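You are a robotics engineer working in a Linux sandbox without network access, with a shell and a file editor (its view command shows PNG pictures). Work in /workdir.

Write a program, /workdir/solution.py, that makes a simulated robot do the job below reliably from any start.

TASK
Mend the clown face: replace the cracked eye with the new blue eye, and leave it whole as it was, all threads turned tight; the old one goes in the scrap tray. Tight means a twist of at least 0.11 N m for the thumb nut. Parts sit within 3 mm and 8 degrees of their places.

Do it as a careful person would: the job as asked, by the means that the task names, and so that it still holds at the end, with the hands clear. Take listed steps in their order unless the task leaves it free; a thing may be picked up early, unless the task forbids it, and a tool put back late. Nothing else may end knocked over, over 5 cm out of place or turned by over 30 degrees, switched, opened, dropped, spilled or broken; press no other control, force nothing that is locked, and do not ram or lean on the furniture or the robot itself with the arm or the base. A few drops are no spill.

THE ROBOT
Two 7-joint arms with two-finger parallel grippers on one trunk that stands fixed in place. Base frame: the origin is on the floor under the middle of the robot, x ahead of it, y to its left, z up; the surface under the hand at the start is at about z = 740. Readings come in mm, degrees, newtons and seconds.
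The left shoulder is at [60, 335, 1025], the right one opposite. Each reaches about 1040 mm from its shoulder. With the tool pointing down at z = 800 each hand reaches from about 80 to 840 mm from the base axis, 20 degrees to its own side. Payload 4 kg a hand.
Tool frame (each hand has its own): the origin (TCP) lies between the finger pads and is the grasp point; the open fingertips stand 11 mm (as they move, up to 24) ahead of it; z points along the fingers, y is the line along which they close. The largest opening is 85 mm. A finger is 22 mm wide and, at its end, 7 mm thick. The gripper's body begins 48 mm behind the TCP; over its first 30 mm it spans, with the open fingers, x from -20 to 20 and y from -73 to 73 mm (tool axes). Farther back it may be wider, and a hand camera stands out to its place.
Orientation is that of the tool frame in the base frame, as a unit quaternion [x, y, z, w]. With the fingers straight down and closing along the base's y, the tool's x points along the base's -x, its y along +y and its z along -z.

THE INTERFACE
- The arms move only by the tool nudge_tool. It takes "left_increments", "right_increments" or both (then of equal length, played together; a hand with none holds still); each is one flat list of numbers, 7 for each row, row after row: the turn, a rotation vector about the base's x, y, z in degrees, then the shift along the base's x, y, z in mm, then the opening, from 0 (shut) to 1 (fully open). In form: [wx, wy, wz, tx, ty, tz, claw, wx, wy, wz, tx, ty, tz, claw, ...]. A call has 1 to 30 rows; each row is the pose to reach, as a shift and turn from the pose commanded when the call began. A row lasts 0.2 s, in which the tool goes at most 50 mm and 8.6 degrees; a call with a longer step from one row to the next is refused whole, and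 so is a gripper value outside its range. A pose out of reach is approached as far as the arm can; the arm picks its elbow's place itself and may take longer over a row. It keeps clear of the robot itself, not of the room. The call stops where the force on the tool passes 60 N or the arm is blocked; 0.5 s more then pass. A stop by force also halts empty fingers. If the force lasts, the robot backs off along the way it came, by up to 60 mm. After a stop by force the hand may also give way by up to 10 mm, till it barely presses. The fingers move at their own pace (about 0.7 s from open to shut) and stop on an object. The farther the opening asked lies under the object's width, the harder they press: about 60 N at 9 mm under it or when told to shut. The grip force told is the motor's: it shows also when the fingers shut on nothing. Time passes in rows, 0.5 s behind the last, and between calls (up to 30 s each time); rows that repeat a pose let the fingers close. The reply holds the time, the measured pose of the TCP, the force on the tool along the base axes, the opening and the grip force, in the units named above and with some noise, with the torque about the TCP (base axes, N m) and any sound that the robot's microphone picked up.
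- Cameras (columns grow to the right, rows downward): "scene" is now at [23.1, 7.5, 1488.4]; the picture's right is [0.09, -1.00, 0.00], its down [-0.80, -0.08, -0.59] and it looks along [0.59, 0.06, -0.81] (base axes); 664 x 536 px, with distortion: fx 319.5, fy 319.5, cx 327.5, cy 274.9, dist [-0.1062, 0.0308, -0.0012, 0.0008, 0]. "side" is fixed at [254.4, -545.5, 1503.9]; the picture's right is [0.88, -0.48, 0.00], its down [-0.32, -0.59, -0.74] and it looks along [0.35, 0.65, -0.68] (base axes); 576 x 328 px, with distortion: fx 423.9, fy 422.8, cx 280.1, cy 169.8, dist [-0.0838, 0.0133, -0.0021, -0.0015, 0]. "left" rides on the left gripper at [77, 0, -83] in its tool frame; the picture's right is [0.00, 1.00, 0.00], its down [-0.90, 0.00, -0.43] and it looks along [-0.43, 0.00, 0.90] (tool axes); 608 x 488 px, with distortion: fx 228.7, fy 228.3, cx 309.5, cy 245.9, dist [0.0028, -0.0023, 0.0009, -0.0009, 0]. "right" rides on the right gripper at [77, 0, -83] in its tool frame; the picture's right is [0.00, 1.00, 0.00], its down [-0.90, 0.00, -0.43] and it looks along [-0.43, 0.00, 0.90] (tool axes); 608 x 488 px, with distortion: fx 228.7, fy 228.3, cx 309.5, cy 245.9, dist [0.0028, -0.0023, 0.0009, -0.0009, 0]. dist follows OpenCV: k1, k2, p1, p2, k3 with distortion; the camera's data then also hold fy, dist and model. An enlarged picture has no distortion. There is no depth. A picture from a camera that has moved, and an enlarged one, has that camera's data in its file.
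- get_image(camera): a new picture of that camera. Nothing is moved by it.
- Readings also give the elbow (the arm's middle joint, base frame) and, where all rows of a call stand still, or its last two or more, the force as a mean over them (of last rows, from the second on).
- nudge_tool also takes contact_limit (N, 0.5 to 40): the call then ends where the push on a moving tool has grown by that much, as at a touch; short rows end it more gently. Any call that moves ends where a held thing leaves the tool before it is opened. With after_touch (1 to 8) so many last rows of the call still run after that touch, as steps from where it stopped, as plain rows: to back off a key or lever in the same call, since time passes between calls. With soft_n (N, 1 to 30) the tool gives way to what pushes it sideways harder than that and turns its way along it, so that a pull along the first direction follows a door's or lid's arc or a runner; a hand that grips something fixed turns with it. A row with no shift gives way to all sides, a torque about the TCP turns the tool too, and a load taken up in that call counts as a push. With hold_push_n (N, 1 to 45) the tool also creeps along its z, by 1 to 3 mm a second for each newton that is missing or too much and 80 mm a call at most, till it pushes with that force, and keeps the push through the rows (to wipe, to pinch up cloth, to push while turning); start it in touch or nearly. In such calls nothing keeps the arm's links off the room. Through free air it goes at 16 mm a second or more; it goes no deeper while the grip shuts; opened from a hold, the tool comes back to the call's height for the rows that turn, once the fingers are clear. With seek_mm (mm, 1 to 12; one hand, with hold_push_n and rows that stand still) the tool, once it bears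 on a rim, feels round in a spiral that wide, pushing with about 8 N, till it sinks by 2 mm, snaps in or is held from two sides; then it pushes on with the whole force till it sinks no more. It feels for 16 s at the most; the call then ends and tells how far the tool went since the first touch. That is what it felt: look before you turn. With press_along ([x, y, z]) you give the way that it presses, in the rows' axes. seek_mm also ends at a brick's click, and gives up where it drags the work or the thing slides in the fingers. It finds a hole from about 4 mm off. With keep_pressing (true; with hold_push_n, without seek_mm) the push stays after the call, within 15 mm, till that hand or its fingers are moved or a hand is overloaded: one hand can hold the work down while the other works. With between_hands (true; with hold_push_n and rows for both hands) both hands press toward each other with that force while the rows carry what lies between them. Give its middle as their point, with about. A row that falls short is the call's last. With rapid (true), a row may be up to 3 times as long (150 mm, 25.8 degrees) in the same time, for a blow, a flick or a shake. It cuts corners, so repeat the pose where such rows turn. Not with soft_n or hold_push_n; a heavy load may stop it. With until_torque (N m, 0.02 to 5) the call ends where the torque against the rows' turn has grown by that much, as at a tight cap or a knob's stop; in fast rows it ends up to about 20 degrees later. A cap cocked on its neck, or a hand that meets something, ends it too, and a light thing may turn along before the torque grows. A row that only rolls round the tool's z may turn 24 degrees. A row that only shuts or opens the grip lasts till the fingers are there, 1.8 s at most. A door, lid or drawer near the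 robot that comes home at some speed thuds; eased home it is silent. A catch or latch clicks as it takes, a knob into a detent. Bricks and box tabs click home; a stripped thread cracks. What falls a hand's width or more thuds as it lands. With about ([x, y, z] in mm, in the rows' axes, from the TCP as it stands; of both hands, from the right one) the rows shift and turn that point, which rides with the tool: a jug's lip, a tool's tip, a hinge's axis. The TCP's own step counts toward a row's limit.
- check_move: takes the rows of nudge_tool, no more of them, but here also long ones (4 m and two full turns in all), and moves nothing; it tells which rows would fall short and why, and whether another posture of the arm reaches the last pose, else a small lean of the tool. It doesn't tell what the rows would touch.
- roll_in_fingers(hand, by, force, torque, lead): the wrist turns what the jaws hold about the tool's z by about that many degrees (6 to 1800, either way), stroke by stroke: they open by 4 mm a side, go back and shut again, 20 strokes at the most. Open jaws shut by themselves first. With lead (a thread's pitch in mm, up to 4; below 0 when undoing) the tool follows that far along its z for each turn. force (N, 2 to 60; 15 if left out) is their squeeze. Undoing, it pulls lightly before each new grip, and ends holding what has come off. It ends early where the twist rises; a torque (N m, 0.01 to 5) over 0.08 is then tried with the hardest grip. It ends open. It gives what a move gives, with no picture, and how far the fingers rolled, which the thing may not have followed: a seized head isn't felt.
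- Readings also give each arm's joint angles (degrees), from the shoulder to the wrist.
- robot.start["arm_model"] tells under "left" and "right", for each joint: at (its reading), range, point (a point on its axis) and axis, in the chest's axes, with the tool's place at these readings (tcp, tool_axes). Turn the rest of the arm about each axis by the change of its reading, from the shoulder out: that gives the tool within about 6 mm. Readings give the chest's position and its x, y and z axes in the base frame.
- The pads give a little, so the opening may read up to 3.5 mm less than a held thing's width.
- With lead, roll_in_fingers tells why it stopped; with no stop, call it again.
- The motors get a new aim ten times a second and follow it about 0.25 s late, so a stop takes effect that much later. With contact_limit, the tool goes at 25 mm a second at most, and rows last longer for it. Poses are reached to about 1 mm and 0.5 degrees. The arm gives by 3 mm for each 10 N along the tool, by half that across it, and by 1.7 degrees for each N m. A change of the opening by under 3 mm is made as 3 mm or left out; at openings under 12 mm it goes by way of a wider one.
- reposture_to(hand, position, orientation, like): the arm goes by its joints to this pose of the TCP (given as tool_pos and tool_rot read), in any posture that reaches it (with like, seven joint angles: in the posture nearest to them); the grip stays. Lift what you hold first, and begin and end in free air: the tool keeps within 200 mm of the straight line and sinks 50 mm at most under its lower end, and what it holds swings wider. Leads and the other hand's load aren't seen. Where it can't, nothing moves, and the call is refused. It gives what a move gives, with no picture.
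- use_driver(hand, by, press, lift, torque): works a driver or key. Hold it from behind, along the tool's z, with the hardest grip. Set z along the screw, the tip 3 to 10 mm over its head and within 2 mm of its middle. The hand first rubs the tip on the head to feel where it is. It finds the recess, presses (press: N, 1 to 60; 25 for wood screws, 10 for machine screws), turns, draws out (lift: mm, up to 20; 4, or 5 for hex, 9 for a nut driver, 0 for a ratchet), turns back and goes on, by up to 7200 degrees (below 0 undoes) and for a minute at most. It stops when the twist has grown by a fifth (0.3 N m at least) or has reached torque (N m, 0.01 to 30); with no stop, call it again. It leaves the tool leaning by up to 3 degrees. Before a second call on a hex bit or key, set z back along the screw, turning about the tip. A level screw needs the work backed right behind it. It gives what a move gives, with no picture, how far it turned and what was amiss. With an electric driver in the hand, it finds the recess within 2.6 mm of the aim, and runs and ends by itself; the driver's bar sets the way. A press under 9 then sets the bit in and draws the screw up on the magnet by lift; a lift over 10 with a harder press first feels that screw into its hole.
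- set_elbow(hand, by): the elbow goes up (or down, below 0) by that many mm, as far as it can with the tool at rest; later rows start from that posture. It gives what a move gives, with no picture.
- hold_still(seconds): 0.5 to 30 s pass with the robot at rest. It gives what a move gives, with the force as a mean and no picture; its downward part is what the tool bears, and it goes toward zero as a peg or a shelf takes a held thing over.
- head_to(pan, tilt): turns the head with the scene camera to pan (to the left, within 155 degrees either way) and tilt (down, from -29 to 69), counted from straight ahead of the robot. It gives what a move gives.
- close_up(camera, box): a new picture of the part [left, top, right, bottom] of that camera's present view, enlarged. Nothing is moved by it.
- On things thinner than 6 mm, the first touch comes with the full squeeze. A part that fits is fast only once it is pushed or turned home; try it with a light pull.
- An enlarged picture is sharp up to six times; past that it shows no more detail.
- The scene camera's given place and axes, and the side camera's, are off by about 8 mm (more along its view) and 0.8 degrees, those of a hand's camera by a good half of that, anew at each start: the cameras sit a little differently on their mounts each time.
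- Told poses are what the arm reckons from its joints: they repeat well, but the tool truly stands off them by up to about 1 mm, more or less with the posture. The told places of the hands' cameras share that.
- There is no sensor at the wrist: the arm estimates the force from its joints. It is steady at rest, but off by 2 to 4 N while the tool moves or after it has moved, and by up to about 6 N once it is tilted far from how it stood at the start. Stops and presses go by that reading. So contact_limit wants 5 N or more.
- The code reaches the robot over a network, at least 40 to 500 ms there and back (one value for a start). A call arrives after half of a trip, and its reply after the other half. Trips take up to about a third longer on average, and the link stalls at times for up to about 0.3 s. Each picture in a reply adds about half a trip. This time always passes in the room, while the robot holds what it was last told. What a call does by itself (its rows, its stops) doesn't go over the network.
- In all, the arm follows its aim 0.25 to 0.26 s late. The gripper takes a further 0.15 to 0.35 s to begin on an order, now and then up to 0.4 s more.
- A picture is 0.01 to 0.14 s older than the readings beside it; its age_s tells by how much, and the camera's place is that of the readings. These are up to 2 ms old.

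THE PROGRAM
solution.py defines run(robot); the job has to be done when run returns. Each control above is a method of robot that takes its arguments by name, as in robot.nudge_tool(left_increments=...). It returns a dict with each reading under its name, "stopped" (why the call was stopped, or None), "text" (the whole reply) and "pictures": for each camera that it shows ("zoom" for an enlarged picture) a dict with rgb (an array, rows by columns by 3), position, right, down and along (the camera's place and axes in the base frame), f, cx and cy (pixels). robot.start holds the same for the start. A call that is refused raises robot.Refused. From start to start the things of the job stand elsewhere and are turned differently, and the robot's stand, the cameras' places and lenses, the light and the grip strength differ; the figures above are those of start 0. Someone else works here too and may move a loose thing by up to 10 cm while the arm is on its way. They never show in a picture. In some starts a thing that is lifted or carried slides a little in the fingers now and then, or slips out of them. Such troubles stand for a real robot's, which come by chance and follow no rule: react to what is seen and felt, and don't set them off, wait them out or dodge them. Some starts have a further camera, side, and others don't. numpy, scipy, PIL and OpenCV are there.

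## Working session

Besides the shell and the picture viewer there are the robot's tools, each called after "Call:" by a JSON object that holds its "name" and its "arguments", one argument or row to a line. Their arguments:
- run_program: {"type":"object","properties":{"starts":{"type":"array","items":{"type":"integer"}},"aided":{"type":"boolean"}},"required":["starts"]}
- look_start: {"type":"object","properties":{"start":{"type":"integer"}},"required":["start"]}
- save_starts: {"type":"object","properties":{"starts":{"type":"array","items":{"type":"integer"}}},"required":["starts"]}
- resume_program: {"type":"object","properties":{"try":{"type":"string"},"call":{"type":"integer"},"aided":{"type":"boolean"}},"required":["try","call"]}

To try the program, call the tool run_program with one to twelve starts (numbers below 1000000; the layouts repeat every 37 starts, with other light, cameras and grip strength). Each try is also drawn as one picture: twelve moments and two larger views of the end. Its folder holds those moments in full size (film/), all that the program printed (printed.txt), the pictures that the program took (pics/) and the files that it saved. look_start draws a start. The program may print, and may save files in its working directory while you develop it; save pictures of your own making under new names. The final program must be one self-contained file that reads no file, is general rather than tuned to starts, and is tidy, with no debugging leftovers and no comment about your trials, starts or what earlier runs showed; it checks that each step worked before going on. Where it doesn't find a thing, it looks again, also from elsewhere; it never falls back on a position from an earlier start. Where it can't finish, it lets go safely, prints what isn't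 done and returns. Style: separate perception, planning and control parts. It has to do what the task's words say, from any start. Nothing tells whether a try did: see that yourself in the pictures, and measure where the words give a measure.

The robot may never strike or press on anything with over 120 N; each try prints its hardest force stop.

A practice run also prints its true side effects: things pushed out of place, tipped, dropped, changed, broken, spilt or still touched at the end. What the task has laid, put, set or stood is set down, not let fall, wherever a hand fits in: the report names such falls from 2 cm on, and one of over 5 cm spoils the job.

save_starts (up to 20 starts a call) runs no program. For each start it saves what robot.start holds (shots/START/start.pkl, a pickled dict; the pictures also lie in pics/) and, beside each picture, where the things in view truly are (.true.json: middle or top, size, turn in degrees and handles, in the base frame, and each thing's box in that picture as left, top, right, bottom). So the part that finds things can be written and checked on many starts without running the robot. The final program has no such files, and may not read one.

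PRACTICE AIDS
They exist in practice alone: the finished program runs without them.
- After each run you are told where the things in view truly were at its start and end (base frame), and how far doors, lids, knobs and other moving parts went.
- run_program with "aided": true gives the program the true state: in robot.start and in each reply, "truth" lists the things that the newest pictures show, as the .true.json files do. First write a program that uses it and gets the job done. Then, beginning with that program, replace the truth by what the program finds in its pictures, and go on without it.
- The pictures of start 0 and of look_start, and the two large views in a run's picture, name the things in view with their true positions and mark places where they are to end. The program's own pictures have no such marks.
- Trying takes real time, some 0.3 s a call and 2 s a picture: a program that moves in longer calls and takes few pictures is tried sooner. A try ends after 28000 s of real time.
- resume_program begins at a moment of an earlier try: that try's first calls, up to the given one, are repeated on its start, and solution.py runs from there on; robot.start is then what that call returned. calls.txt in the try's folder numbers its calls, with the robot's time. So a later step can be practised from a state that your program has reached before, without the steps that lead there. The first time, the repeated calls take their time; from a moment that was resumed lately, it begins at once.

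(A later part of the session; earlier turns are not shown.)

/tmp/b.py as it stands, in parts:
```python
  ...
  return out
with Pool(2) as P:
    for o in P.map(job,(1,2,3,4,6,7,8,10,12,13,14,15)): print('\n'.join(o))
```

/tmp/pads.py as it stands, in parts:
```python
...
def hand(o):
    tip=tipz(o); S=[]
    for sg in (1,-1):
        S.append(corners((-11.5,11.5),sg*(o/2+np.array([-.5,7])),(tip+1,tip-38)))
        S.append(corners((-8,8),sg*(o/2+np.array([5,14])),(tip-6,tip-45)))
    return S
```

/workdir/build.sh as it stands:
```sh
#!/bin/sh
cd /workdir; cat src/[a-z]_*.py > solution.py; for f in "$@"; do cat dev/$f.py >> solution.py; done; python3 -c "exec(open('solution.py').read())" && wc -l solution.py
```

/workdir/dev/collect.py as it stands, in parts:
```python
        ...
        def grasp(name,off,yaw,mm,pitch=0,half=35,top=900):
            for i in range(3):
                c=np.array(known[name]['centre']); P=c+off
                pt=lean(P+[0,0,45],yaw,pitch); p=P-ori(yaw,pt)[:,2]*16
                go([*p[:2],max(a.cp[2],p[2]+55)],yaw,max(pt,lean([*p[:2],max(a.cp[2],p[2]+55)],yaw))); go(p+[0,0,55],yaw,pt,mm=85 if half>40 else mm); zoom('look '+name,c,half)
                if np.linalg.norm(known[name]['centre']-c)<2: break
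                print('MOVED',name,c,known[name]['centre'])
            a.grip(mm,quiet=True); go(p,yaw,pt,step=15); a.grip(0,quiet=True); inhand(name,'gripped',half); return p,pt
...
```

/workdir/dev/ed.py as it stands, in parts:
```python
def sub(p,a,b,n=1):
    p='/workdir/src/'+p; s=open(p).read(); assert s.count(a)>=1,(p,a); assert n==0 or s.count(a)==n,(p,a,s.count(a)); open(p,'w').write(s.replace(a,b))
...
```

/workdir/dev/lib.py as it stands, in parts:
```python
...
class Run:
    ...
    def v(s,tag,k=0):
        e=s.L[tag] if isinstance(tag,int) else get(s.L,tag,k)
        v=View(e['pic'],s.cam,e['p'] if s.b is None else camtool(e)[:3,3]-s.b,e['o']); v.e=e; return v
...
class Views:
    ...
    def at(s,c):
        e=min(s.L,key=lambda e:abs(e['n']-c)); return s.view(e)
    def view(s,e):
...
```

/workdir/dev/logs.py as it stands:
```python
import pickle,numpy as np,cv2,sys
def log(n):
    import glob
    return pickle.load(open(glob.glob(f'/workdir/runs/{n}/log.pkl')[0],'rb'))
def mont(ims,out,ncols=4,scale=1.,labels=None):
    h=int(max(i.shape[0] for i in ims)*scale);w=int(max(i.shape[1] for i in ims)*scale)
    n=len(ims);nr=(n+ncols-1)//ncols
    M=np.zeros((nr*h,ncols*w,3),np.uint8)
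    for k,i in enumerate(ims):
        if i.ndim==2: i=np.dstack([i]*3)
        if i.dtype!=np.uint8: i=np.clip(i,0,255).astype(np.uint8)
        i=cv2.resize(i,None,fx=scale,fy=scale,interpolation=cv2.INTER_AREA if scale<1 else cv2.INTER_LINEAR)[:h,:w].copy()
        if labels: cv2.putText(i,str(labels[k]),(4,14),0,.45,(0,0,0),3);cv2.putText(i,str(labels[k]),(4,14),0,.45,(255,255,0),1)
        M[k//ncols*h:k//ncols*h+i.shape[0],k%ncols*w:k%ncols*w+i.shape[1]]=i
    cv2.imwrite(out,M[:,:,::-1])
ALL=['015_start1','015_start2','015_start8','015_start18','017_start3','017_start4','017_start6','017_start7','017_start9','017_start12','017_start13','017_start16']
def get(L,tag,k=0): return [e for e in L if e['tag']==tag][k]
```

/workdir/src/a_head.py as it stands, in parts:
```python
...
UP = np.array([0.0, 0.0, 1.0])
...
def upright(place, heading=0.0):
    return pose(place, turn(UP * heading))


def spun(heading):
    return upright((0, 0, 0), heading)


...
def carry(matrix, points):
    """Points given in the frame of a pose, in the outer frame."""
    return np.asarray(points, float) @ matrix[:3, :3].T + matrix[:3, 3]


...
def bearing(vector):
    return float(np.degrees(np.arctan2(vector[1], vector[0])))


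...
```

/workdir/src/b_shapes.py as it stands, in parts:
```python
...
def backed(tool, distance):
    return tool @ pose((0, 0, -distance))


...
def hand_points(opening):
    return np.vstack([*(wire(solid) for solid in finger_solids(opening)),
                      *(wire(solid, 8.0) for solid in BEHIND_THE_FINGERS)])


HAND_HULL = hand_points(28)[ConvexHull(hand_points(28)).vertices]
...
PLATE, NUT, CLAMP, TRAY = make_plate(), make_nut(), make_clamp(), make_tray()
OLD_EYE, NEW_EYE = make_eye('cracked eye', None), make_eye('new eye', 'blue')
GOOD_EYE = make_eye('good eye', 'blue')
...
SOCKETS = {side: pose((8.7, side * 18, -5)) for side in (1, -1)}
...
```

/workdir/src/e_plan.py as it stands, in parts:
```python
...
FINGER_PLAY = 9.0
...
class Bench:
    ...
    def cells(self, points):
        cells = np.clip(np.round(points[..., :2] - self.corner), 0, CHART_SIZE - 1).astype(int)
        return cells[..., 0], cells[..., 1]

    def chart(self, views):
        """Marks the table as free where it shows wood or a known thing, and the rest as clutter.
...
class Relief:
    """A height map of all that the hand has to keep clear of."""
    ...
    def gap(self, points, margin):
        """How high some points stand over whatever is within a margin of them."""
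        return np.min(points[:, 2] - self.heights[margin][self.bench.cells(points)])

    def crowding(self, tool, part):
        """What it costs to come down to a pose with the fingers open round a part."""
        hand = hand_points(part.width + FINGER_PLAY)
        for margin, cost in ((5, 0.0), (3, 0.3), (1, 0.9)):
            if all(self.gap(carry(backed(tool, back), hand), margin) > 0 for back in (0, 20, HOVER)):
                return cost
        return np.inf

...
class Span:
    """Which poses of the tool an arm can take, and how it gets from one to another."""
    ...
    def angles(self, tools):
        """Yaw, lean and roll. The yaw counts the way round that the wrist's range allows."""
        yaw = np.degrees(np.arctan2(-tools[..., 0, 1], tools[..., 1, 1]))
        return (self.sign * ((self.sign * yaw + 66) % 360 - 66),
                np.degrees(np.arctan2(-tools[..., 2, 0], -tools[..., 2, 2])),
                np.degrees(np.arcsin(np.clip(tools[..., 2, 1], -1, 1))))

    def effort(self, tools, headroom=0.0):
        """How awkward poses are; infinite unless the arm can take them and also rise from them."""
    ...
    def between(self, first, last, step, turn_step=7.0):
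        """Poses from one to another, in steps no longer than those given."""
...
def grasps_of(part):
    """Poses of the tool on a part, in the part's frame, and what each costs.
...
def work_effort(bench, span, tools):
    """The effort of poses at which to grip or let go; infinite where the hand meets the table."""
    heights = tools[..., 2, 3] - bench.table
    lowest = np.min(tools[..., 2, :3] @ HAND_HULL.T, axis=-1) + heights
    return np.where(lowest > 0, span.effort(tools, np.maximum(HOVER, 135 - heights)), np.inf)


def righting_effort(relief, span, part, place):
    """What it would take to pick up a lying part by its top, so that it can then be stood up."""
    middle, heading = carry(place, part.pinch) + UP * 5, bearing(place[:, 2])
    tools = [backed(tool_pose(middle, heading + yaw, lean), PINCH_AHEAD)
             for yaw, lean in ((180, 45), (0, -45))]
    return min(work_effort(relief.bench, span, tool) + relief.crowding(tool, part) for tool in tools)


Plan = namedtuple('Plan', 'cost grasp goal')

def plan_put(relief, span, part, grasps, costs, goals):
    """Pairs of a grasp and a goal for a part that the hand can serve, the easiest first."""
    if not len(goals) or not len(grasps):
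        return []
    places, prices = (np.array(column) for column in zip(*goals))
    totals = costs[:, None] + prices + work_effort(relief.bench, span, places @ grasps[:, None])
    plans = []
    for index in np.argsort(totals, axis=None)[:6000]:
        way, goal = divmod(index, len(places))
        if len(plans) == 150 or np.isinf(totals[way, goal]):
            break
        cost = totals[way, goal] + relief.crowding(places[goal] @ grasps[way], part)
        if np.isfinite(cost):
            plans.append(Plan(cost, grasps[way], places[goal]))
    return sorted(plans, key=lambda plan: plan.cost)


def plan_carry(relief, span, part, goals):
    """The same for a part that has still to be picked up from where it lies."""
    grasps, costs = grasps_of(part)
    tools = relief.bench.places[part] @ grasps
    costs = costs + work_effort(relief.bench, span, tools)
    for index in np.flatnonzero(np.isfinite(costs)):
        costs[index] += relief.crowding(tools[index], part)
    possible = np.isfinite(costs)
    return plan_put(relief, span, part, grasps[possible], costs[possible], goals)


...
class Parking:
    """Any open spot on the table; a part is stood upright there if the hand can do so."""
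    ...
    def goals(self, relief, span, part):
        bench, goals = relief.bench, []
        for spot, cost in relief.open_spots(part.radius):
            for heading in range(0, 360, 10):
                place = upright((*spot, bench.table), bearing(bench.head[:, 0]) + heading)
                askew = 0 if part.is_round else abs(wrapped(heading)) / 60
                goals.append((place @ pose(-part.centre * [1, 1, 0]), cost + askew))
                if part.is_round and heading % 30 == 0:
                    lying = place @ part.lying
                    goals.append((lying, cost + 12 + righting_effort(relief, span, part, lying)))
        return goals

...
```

```bash
cd /workdir && cat dev/lib.py && cat > /tmp/d.py <<'EOF'
exec(open('/workdir/dev/lib.py').read())
import time
s=13
rng=np.random.default_rng(s); out=[]
V=Views(f'022_start{s}'); v=V.at(175); b=v.bench
wide=[V.view(e) for e in V.L if e['tool'] is not None and e['pic']['f']<240 and e['n']<40]
keep=dict(b.places); b.places={PLATE:b.head}
for p in (TRAY,NEW_EYE): b.places[p]=V.at(60).bench.places[p]
b.chart(wide[-4:]); b.places=keep
side='left' if b.head[1,3]>0 else 'right'
sp=Span(dict({'chest position':[0,0,1025],'chest axes':np.eye(3)}),side)
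for p in (OLD_EYE,NUT,NEW_EYE,CLAMP): b.places.pop(p,0)
print(b.head[:3,3], b.table)
b.places[NUT]=upright([595,44,b.table])@NUT.standing[1]
r=Relief(b,NUT); part=NUT
grasps,costs=grasps_of(part); tools=b.places[part]@grasps
costs=costs+work_effort(b,sp,tools)
print('finite',np.isfinite(costs).sum(), sorted(set(sp.angles(tools[np.isfinite(costs)])[1].round().astype(int).tolist())))
for i in np.flatnonzero(np.isfinite(costs)): costs[i]+=r.crowding(tools[i],part)
ok=np.isfinite(costs)
print('clear',ok.sum(), sorted(set(sp.angles(tools[ok])[1].round().astype(int).tolist())))
goals=Parking().goals(r,sp,part)
print(len(goals), sum(np.isfinite(g[1]) for g in goals), [ (g[0][:2,3].round(), round(bearing(g[0][:,2])), round(g[1],1)) for g in goals if g[0][2,2]<.5][:14])
places,prices=(np.array(c) for c in zip(*goals))
T=places@grasps[ok][:,None]
tot=costs[ok][:,None]+prices+work_effort(b,sp,T)
print('finite combos',np.isfinite(tot).sum())
e=sp.effort(T,100)
print('reach only',np.isfinite(e+prices).sum(), np.isfinite(e).sum())
w,g=np.nonzero(np.isfinite(e))
low=(T[w,g][:,2,:3]@HAND_HULL.T).min(1)+T[w,g][:,2,3]-b.table
for k in np.argsort(-low)[:30]: print(np.round(sp.angles(tools[ok][w[k]])),np.round(sp.angles(T[w[k],g[k]])),low[k].round(1),prices[g[k]].round(1))
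EOF
python3 /tmp/d.py
```

```text
import sys;sys.path.insert(0,'/workdir/dev')
from logs import *
import glob
for f in sorted(glob.glob('/workdir/src/[a-z]_*.py')): exec(compile(open(f).read(),f,'exec'))
np.set_printoptions(precision=2,suppress=True,linewidth=170)
def tr(e,name,near=None):
    c=[t for t in e['truth'] if t['name']==name]
    if near is not None: c.sort(key=lambda t:np.linalg.norm(np.array(t['centre'][:2])-near[:2]))
    return c[0] if c else None
def miss(view,shape,place,others=(),reach=1.):
    m=find_edges(shape,place,view,view.frame,view.cover(view.blinds),[ConvexHull(s).equations for s in others],reach); px,sc=view.project(carry(place,m.points))
    return m,np.sum((m.edges-px)*m.normals,1)/sc
def draw(view,shape,place,others=(),gamma=1):
    im=(255*np.clip(view.rgb*(np.array([205,175,130])/view.camera.wood)/255,0,1)**gamma).astype(np.uint8).copy()
    bl=view.cover(view.blinds); im[bl]=im[bl]*.7+np.array([0,0,50])
    if shape is None: return im
    m,ms=miss(view,shape,place,others,.8); px,sc=view.project(carry(place,m.points))
    for p,d,f in zip(px,ms,m.found):
        cv2.circle(im,tuple(np.round(p*8).astype(int)),9,(0,255,0) if f and abs(d)<max(.45,.9/sc.mean()) else (255,0,255),-1,cv2.LINE_AA,3)
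    return im
CAL=[f'018_start{s}' for s in (0,5,14,15,9,11)]
def camtool(e): return View(e['pic'],None).told@inverse(CAMERA_IN_TOOL)
class Run:
    def __init__(s,n):
        s.n=n; s.L=log(n); s.cam=Camera(); s.cam.mount,s.b,s.H,s.nose,s.cam.wood=pickle.load(open('/workdir/dev/cal.pkl','rb'))[n]
        s.head=upright(s.nose+[7.9,0,-42.3]); s.table=s.head[2,3]-52.3
    def v(s,tag,k=0):
        e=s.L[tag] if isinstance(tag,int) else get(s.L,tag,k)
        v=View(e['pic'],s.cam,e['p'] if s.b is None else camtool(e)[:3,3]-s.b,e['o']); v.e=e; return v
PARTS={p.name:p for p in (PLATE,NUT,CLAMP,TRAY,OLD_EYE,NEW_EYE,GOOD_EYE)}
class Views:
    def __init__(s,n): s.n=n; s.L=pickle.load(open(f'/workdir/runs/{n}/views.pkl','rb'))
    def at(s,c):
        e=min(s.L,key=lambda e:abs(e['n']-c)); return s.view(e)
    def view(s,e):
        cam=Camera(); cam.mount,cam.wood=e['mount'],e['wood']
        if e['tool'] is not None and e['n']<30: cam.mount=s.L[-1]['mount']
        v=View(dict(e['pic'],rgb=cv2.imdecode(e['jpg'],1)),cam,None if e['tool'] is None else e['tool'][:3,3],e['o']); v.e=e
        if e['head'] is not None:
            v.bench=Bench(e['head']); v.bench.places={PARTS[k]:p for k,p in e['places'].items()}
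        v.hold=Hold(PARTS[e['hold'][0]],*e['hold'][1:]) if e['hold'] else None
        return v
[ 655.45 -115.72  792.27] 739.9734959061913
finite 957 [-70, -65, -60, -55, -50, -45, -40, -35, -30, -25, -20, -16, -12, -9, -6, -4, -2, 0, 2, 4, 6, 9, 12, 16, 20, 25, 30, 35, 40, 45]
clear 728 [-70, -65, -60, -55, -50, -45, -40, -35, -30, -25, -20, -16, -12, -9, -6, -4, -2, 0, 2, 4, 6, 9, 12, 16, 20, 25, 30, 35, 40, 45]
192 158 [(array([655.,   4.]), 0, np.float64(inf)), (array([655.,   4.]), 30, np.float64(inf)), (array([655.,   4.]), 60, np.float64(inf)), (array([655.,   4.]), 90, np.float64(inf)), (array([655.,   4.]), 120, np.float64(inf)), (array([655.,   4.]), 150, np.float64(13.7)), (array([655.,   4.]), -180, np.float64(13.4)), (array([655.,   4.]), -150, np.float64(inf)), (array([655.,   4.]), -120, np.float64(inf)), (array([655.,   4.]), -90, np.float64(inf)), (array([655.,   4.]), -60, np.float64(inf)), (array([655.,   4.]), -30, np.float64(inf)), (array([595.,   4.]), 0, np.float64(inf)), (array([595.,   4.]), 30, np.float64(inf))]
finite combos 0
reach only 4 25
[-210.   20.   -0.] [-180.  -70.  -30.] -25.1 inf
[-210.   20.   -0.] [-150.  -70.  -30.] -25.1 inf
[-210.   20.   -0.] [-120.  -70.  -30.] -25.1 inf
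[-210.   20.   -0.] [-90. -70. -30.] -25.1 inf
[-210.   20.   -0.] [-240.  -70.  -30.] -25.1 inf
[-210.   20.   -0.] [-210.  -70.  -30.] -25.1 inf
[-210.   20.   -0.] [-180.  -70.  -30.] -25.1 inf
[-210.   20.   -0.] [-150.  -70.  -30.] -25.1 inf
[-210.   20.   -0.] [-120.  -70.  -30.] -25.1 inf
[-210.   20.   -0.] [-90. -70. -30.] -25.1 inf
[-210.   20.   -0.] [-240.  -70.  -30.] -25.1 inf
[-210.   20.   -0.] [-210.  -70.  -30.] -25.1 inf
[-210.   20.   -0.] [-180.  -70.  -30.] -25.1 inf
[-210.   20.   -0.] [-150.  -70.  -30.] -25.1 inf
[-210.   20.   -0.] [-120.  -70.  -30.] -25.1 inf
[-210.   20.   -0.] [-90. -70. -30.] -25.1 inf
[-210.   20.   -0.] [-210.  -70.  -30.] -25.1 inf
[-210.   20.   -0.] [-180.  -70.  -30.] -25.1 inf
[-210.   20.   -0.] [-150.  -70.  -30.] -25.1 inf
[-210.   20.   -0.] [-120.  -70.  -30.] -25.1 inf
[-210.   20.   -0.] [-90. -70. -30.] -25.1 14.5
[-210.   20.   -0.] [-60. -70. -30.] -25.1 16.2
[-210.   20.   -0.] [-270.  -70.  -30.] -25.1 14.5
[-210.   20.   -0.] [-240.  -70.  -30.] -25.1 14.2
[-210.   20.   -0.] [-210.  -70.  -30.] -25.1 inf
```

```bash
cd /workdir && cat > /tmp/e1.py <<'EOF'
exec(open('/workdir/dev/ed.py').read())
f='src/e_plan.py'
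between(f,'def plan_put(','def plan_carry(','''def squaring(part, grasp):
    """The spin after which a round part, laid on its side, has the fingers level and from above."""
    ahead = np.cross(grasp[:3, 1], UP)
    return spun(-bearing(ahead if ahead @ grasp[:3, 2] > 0 else -ahead) if part.is_round else 0)


def plan_put(relief, span, part, grasps, costs, goals):
    """Pairs of a grasp and a goal for a part that the hand can serve, the easiest first."""
    if not len(goals) or not len(grasps):
        return []
    places, prices = (np.array(column) for column in zip(*goals))
    places = places @ np.array([squaring(part, grasp) for grasp in grasps])[:, None]
    totals = costs[:, None] + prices + work_effort(relief.bench, span, places @ grasps[:, None])
    plans = []
    for index in np.argsort(totals, axis=None)[:6000]:
        way, goal = divmod(index, len(prices))
        if len(plans) == 150 or np.isinf(totals[way, goal]):
            break
        cost = totals[way, goal] + relief.crowding(places[way, goal] @ grasps[way], part)
        if np.isfinite(cost):
            plans.append(Plan(cost, grasps[way], places[way, goal]))
    return sorted(plans, key=lambda plan: plan.cost)


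''')
sub(f,'''                    goals.append((lying, cost + 12 + righting_effort(relief, span, part, lying)))''','''                    later = min(righting_effort(relief, span, part, lying), 12)
                    goals.append((lying, cost + 12 + later))''')
EOF
cat dev/ed.py; python3 /tmp/e1.py; sed -n '/^def squaring/,/^def plan_carry/p' src/e_plan.py | tail -12
sed -i 's/^with Pool(2) as P:/with Pool(2) as P:/; s/for o in P.map(job,(1,2,3,4,6,7,8,10,12,13,14,15)): print(.\\n.\.join(o))/O=sum(P.map(job,(1,2,3,4,6,7,8,10,12,13,14,15)),[])/' /tmp/b.py
cat >> /tmp/b.py <<'EOF'
open('/tmp/b.out','w').write('\n'.join(O))
for k,n in enumerate(('over','lnut','leye')):
    S=O[k::3]; print(n,len(S),'fail',sum('FAIL' in o for o in S),'steps',np.bincount([o.count('|') for o in S]))
print('\n'.join([o for o in O if 'FAIL' in o or o.count('|')>3][:25]))
print('\n'.join(O[0:18:3]))
EOF
time python3 /tmp/b.py
```

```text
def sub(p,a,b,n=1):
    p='/workdir/src/'+p; s=open(p).read(); assert s.count(a)>=1,(p,a); assert n==0 or s.count(a)==n,(p,a,s.count(a)); open(p,'w').write(s.replace(a,b))
def between(p,a,b,new):
    p='/workdir/src/'+p; s=open(p).read(); i=s.index(a); j=s.index(b,i) if b else len(s); open(p,'w').write(s[:i]+new+s[j:])
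[6552, 3276, 78, 1404] 56
over 36 fail 34 steps [34  0  2]
lnut 36 fail 5 steps [ 5 22  9]
leye 36 fail 4 steps [ 4 24  8]
1 nut [113. -72.] x768 z[-0.  0. -1.]: FAIL
1 nut [ 73. -35.] x728 z[-1.  -0.3  0. ]: FAIL
1 nut [-91. 110.] x563 z[-0.  0. -1.]: FAIL
1 nut [-107.   -6.] x547 z[ 0. -0. -1.]: FAIL
2 nut [-114.  -77.] x541 z[ 0. -0. -1.]: FAIL
2 nut [ -71. -119.] x584 z[-0.  0. -1.]: FAIL
2 nut [-133.  146.] x521 z[-0. -0. -1.]: FAIL
2 nut [80. 55.] x735 z[-0.8  0.6  0. ]: FAIL
3 nut [116. -82.] x770 z[-0. -0. -1.]: FAIL
3 nut [94. 32.] x749 z[-0.  0. -1.]: FAIL
3 nut [  55. -178.] x709 z[-0.3 -1.   0. ]: FAIL
3 nut [ 107. -111.] x762 z[-0. -0. -1.]: FAIL
4 nut [111.   4.] x717 z[ 0. -0. -1.]: FAIL
4 nut [-58. 110.] x548 z[ 0. -0. -1.]: FAIL
4 nut [116. -57.] x722 z[ 0.  0. -1.]: FAIL
4 eye [-128.   73.] x477 z[ 0.1 -1.  -0.1]: FAIL
6 nut [-76. 185.] x579 z[-0. -0. -1.]: FAIL
6 nut [ 23. -65.] x678 z[-0.4 -0.9  0. ]: FAIL
6 nut [  59. -172.] x714 z[ 0.  0. -1.]: FAIL
6 nut [ 80. -26.] x736 z[-0.7 -0.7  0. ]: FAIL
6 nut [ -6. -69.] x649 z[-0.  0. -1.]: FAIL
7 nut [  6. 151.] x661 z[ 0. -0. -1.]: FAIL
7 nut [-46. -75.] x610 z[-0.  0. -1.]: FAIL
7 nut [-147.   43.] x508 z[ 0.  0. -1.]: FAIL
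8 nut [-92. 185.] x563 z[-0.  0. -1.]: FAIL
1 nut [113. -72.] x768 z[-0.  0. -1.]: FAIL
1 nut [-91. 110.] x563 z[-0.  0. -1.]: FAIL
1 nut [-107.   -6.] x547 z[ 0. -0. -1.]: FAIL
2 nut [-114.  -77.] x541 z[ 0. -0. -1.]: FAIL
2 nut [ -71. -119.] x584 z[-0.  0. -1.]: FAIL
2 nut [-133.  146.] x521 z[-0. -0. -1.]: FAILTraceback (most recent call last):
  File "/tmp/e1.py", line 3, in <module>
    between(f,'def plan_put(','def plan_carry(','''def squaring(part, grasp):
    ~~~~~~~^^^^^^^^^^^^^^^^^^^^^^^^^^^^^^^^^^^^^^^^^^^^^^^^^^^^^^^^^^^^^^^^^^
        """The spin after which a round part, laid on its side, has the fingers level and from above."""
        ^^^^^^^^^^^^^^^^^^^^^^^^^^^^^^^^^^^^^^^^^^^^^^^^^^^^^^^^^^^^^^^^^^^^^^^^^^^^^^^^^^^^^^^^^^^^^^^^
    ...<21 lines>...
    
    
    ''')
    ^^^^
  File "<string>", line 4, in between
FileNotFoundError: [Errno 2] No such file or directory: '/workdir/src/src/e_plan.py'

real	0m31.268s
user	0m58.107s
sys	0m0.995s
```

```bash
cd /workdir && sed -i "s#f='src/e_plan.py'#f='e_plan.py'#" /tmp/e1.py && python3 /tmp/e1.py && time python3 /tmp/b.py
```

```text
[6552, 3276, 78, 1404] 56
over 36 fail 7 steps [ 7  0 19 10]
lnut 36 fail 5 steps [ 5 22  9]
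leye 36 fail 4 steps [ 4 24  8]
1 nut [ 73. -35.] x728 z[-1.  -0.3  0. ]: FAIL
1 nut [-107.   -6.] x547 z[ 0. -0. -1.]: FAIL
2 nut [80. 55.] x735 z[-0.8  0.6  0. ]: FAIL
3 nut [94. 32.] x749 z[-0.  0. -1.]: FAIL
3 nut [  55. -178.] x709 z[-0.3 -1.   0. ]: FAIL
4 eye [-128.   73.] x477 z[ 0.1 -1.  -0.1]: FAIL
6 nut [ 23. -65.] x678 z[-0.4 -0.9  0. ]: FAIL
6 nut [ 80. -26.] x736 z[-0.7 -0.7  0. ]: FAIL
6 nut [ -6. -69.] x649 z[-0.  0. -1.]: FAIL
8 nut [   0. -105.] x655 z[ 0.  0. -1.]: FAIL
10 eye [116. 124.] x771 z[-0.5  0.8 -0.1]: FAIL
12 eye [ 88. -35.] x742 z[ 0.2  1.  -0.1]: FAIL
13 nut [69. -1.] x724 z[ 0.  0. -1.]: FAIL
14 nut [ 74. -53.] x679 z[-0. -0. -1.]: FAIL
14 nut [-11.  94.] x594 z[ 0.  0. -1.]: FAIL
15 eye [-87. -12.] x518 z[-0.9  0.5 -0.1]: FAIL
1 nut [113. -72.] x768 z[-0.  0. -1.]: | Pl [222 -70]>[210  20] 1s | Su [30 45]>[150 -45] 0s
1 nut [-91. 110.] x563 z[-0.  0. -1.]: | Pl [149 -70]>[210  20] 2s | Su [30 45]>[150 -45] 0s
1 nut [-107.   -6.] x547 z[ 0. -0. -1.]: FAIL
2 nut [-114.  -77.] x541 z[ 0. -0. -1.]: | Pl [-37 -50]>[ 0 40] 2s | Pl [-180   -5]>[ 0 -5] 0s | Su [ 0 35]>[-150  -55] 0s
2 nut [ -71. -119.] x584 z[-0.  0. -1.]: | Pl [-45 -45]>[ 0 45] 2s | Pl [-180   -5]>[ 0 -5] 0s | Su [ 0 35]>[-150  -55] 0s
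2 nut [-133.  146.] x521 z[-0. -0. -1.]: | Pl [-35 -45]>[ 0 45] 2s | Pl [-180   -5]>[ 0 -5] 0s | Su [ 0 35]>[-150  -55] 0s
real	0m41.175s
user	1m18.140s
sys	0m1.044s
```

```bash
cd /workdir && cat > /tmp/d.py <<'EOF'
exec(open('/workdir/dev/lib.py').read())
import time
def setup(s):
  V=Views(f'022_start{s}'); v=V.at(175); b=v.bench
  wide=[V.view(e) for e in V.L if e['tool'] is not None and e['pic']['f']<240 and e['n']<40]
  keep=dict(b.places); b.places={PLATE:b.head}
  for p in (TRAY,NEW_EYE): b.places[p]=V.at(60).bench.places[p]
  b.chart(wide[-4:]); b.places=keep
  side='left' if b.head[1,3]>0 else 'right'
  sp=Span(dict({'chest position':[0,0,1025],'chest axes':np.eye(3)}),side)
  for p in (OLD_EYE,NUT,NEW_EYE,CLAMP): b.places.pop(p,0)
  b.places[GOOD_EYE]=b.head@SOCKETS[1]
  return b,sp
ims=[]
for s,part,xy,z in ((1,NUT,(73,-35),(-1,-.3)),(2,NUT,(80,55),(-.8,.6)),(3,NUT,(55,-178),(-.3,-1)),(4,NEW_EYE,(-128,73),(.1,-1)),(6,NUT,(23,-65),(-.4,-.9)),(6,NUT,(80,-26),(-.7,-.7)),(12,NEW_EYE,(88,-35),(.2,1)),(15,NEW_EYE,(-87,-12),(-.9,.5))):
  b,sp=setup(s)
  b.places[part]=upright([*(b.head[:2,3]+xy),b.table],bearing(z))@part.lying
  r=Relief(b,part); grasps,costs=grasps_of(part); tools=b.places[part]@grasps
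  costs=costs+work_effort(b,sp,tools); n1=np.isfinite(costs).sum()
  idx=np.flatnonzero(np.isfinite(costs)); hand=hand_points(part.width+FINGER_PLAY)
  gaps=[min(r.gap(carry(backed(tools[i],k),hand),1) for k in (0,20,50)) for i in idx]
  i=idx[np.argmax(gaps)]; P=carry(tools[i],hand); g=P[:,2]-r.heights[1][b.cells(P)]
  print(s,part.name,n1,'best gap',max(gaps).round(1),np.round(sp.angles(tools[i])),'pt',hand[np.argmin(g)].round(),(P[np.argmin(g)]-b.head[:3,3]).round())
  im=np.clip((r.heights[1]-b.table)*2.5,0,255).astype(np.uint8); im=cv2.applyColorMap(im,cv2.COLORMAP_VIRIDIS)
  c=b.cells(P); im[c]=(255,255,255); c=b.cells(P[g<0]); im[c]=(0,0,255)
  ims.append(im[200:700,200:700][::-1,::-1])
cv2.imwrite('/tmp/m.png',cv2.resize(np.vstack([np.hstack(ims[:4]),np.hstack(ims[4:])]),None,fx=.75,fy=.75,interpolation=cv2.INTER_AREA))
EOF
python3 /tmp/d.py
```

```text
1 thumb nut 42 best gap -18.9 [17.  5. -0.] pt [ 14.  34. -11.] [ 47.  -8. -14.]
2 thumb nut 32 best gap -10.2 [-217.  -15.    0.] pt [-13.  73. -48.] [ 2. 22. 19.]
3 thumb nut 35 best gap -24.4 [-107.   -5.  -10.] pt [ -3. -14.  24.] [  38. -185.  -46.]
4 new eye 42 best gap -17.8 [ 97. -15.  10.] pt [ 9. 21. 23.] [-145.   36.  -39.]
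6 thumb nut 12 best gap -15.3 [246.  -5.  10.] pt [ 14. -34. -11.] [-11. -47. -18.]
6 thumb nut 24 best gap -23.1 [ 45.  -5. -10.] pt [ 11.  34. -11.] [ 46.  -6. -19.]
12 new eye 18 best gap -18.1 [ 80.  -0. -10.] pt [-12.  44. -17.] [ 46.   9. -14.]
15 new eye 91 best gap -19.6 [150.  20.  10.] pt [-6. 17. 24.] [-123.  -11.  -41.]
```

View /tmp/m.png

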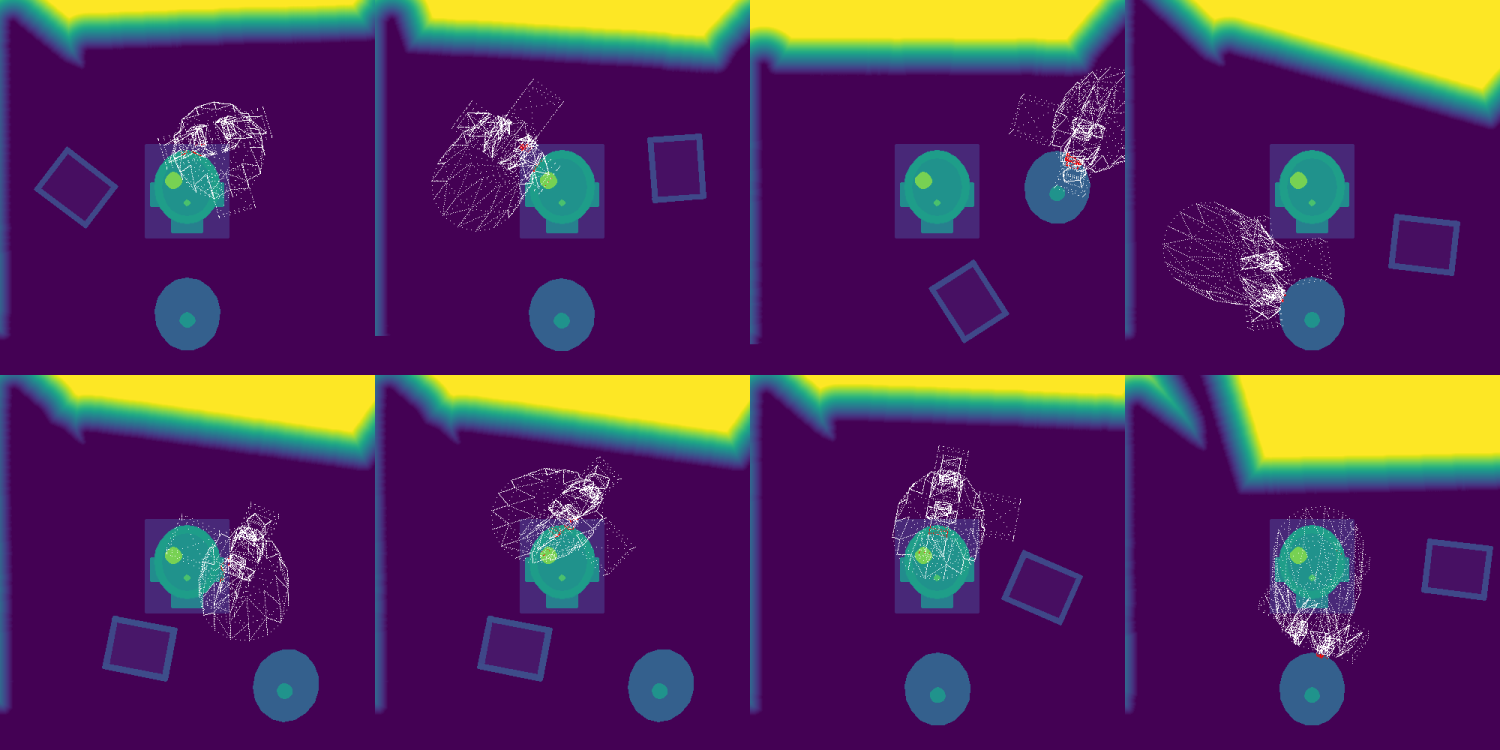

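```bash
cd /workdir && ./build.sh hook scen1 inject; rm -f out.txt
```

```text
1887 solution.py
```

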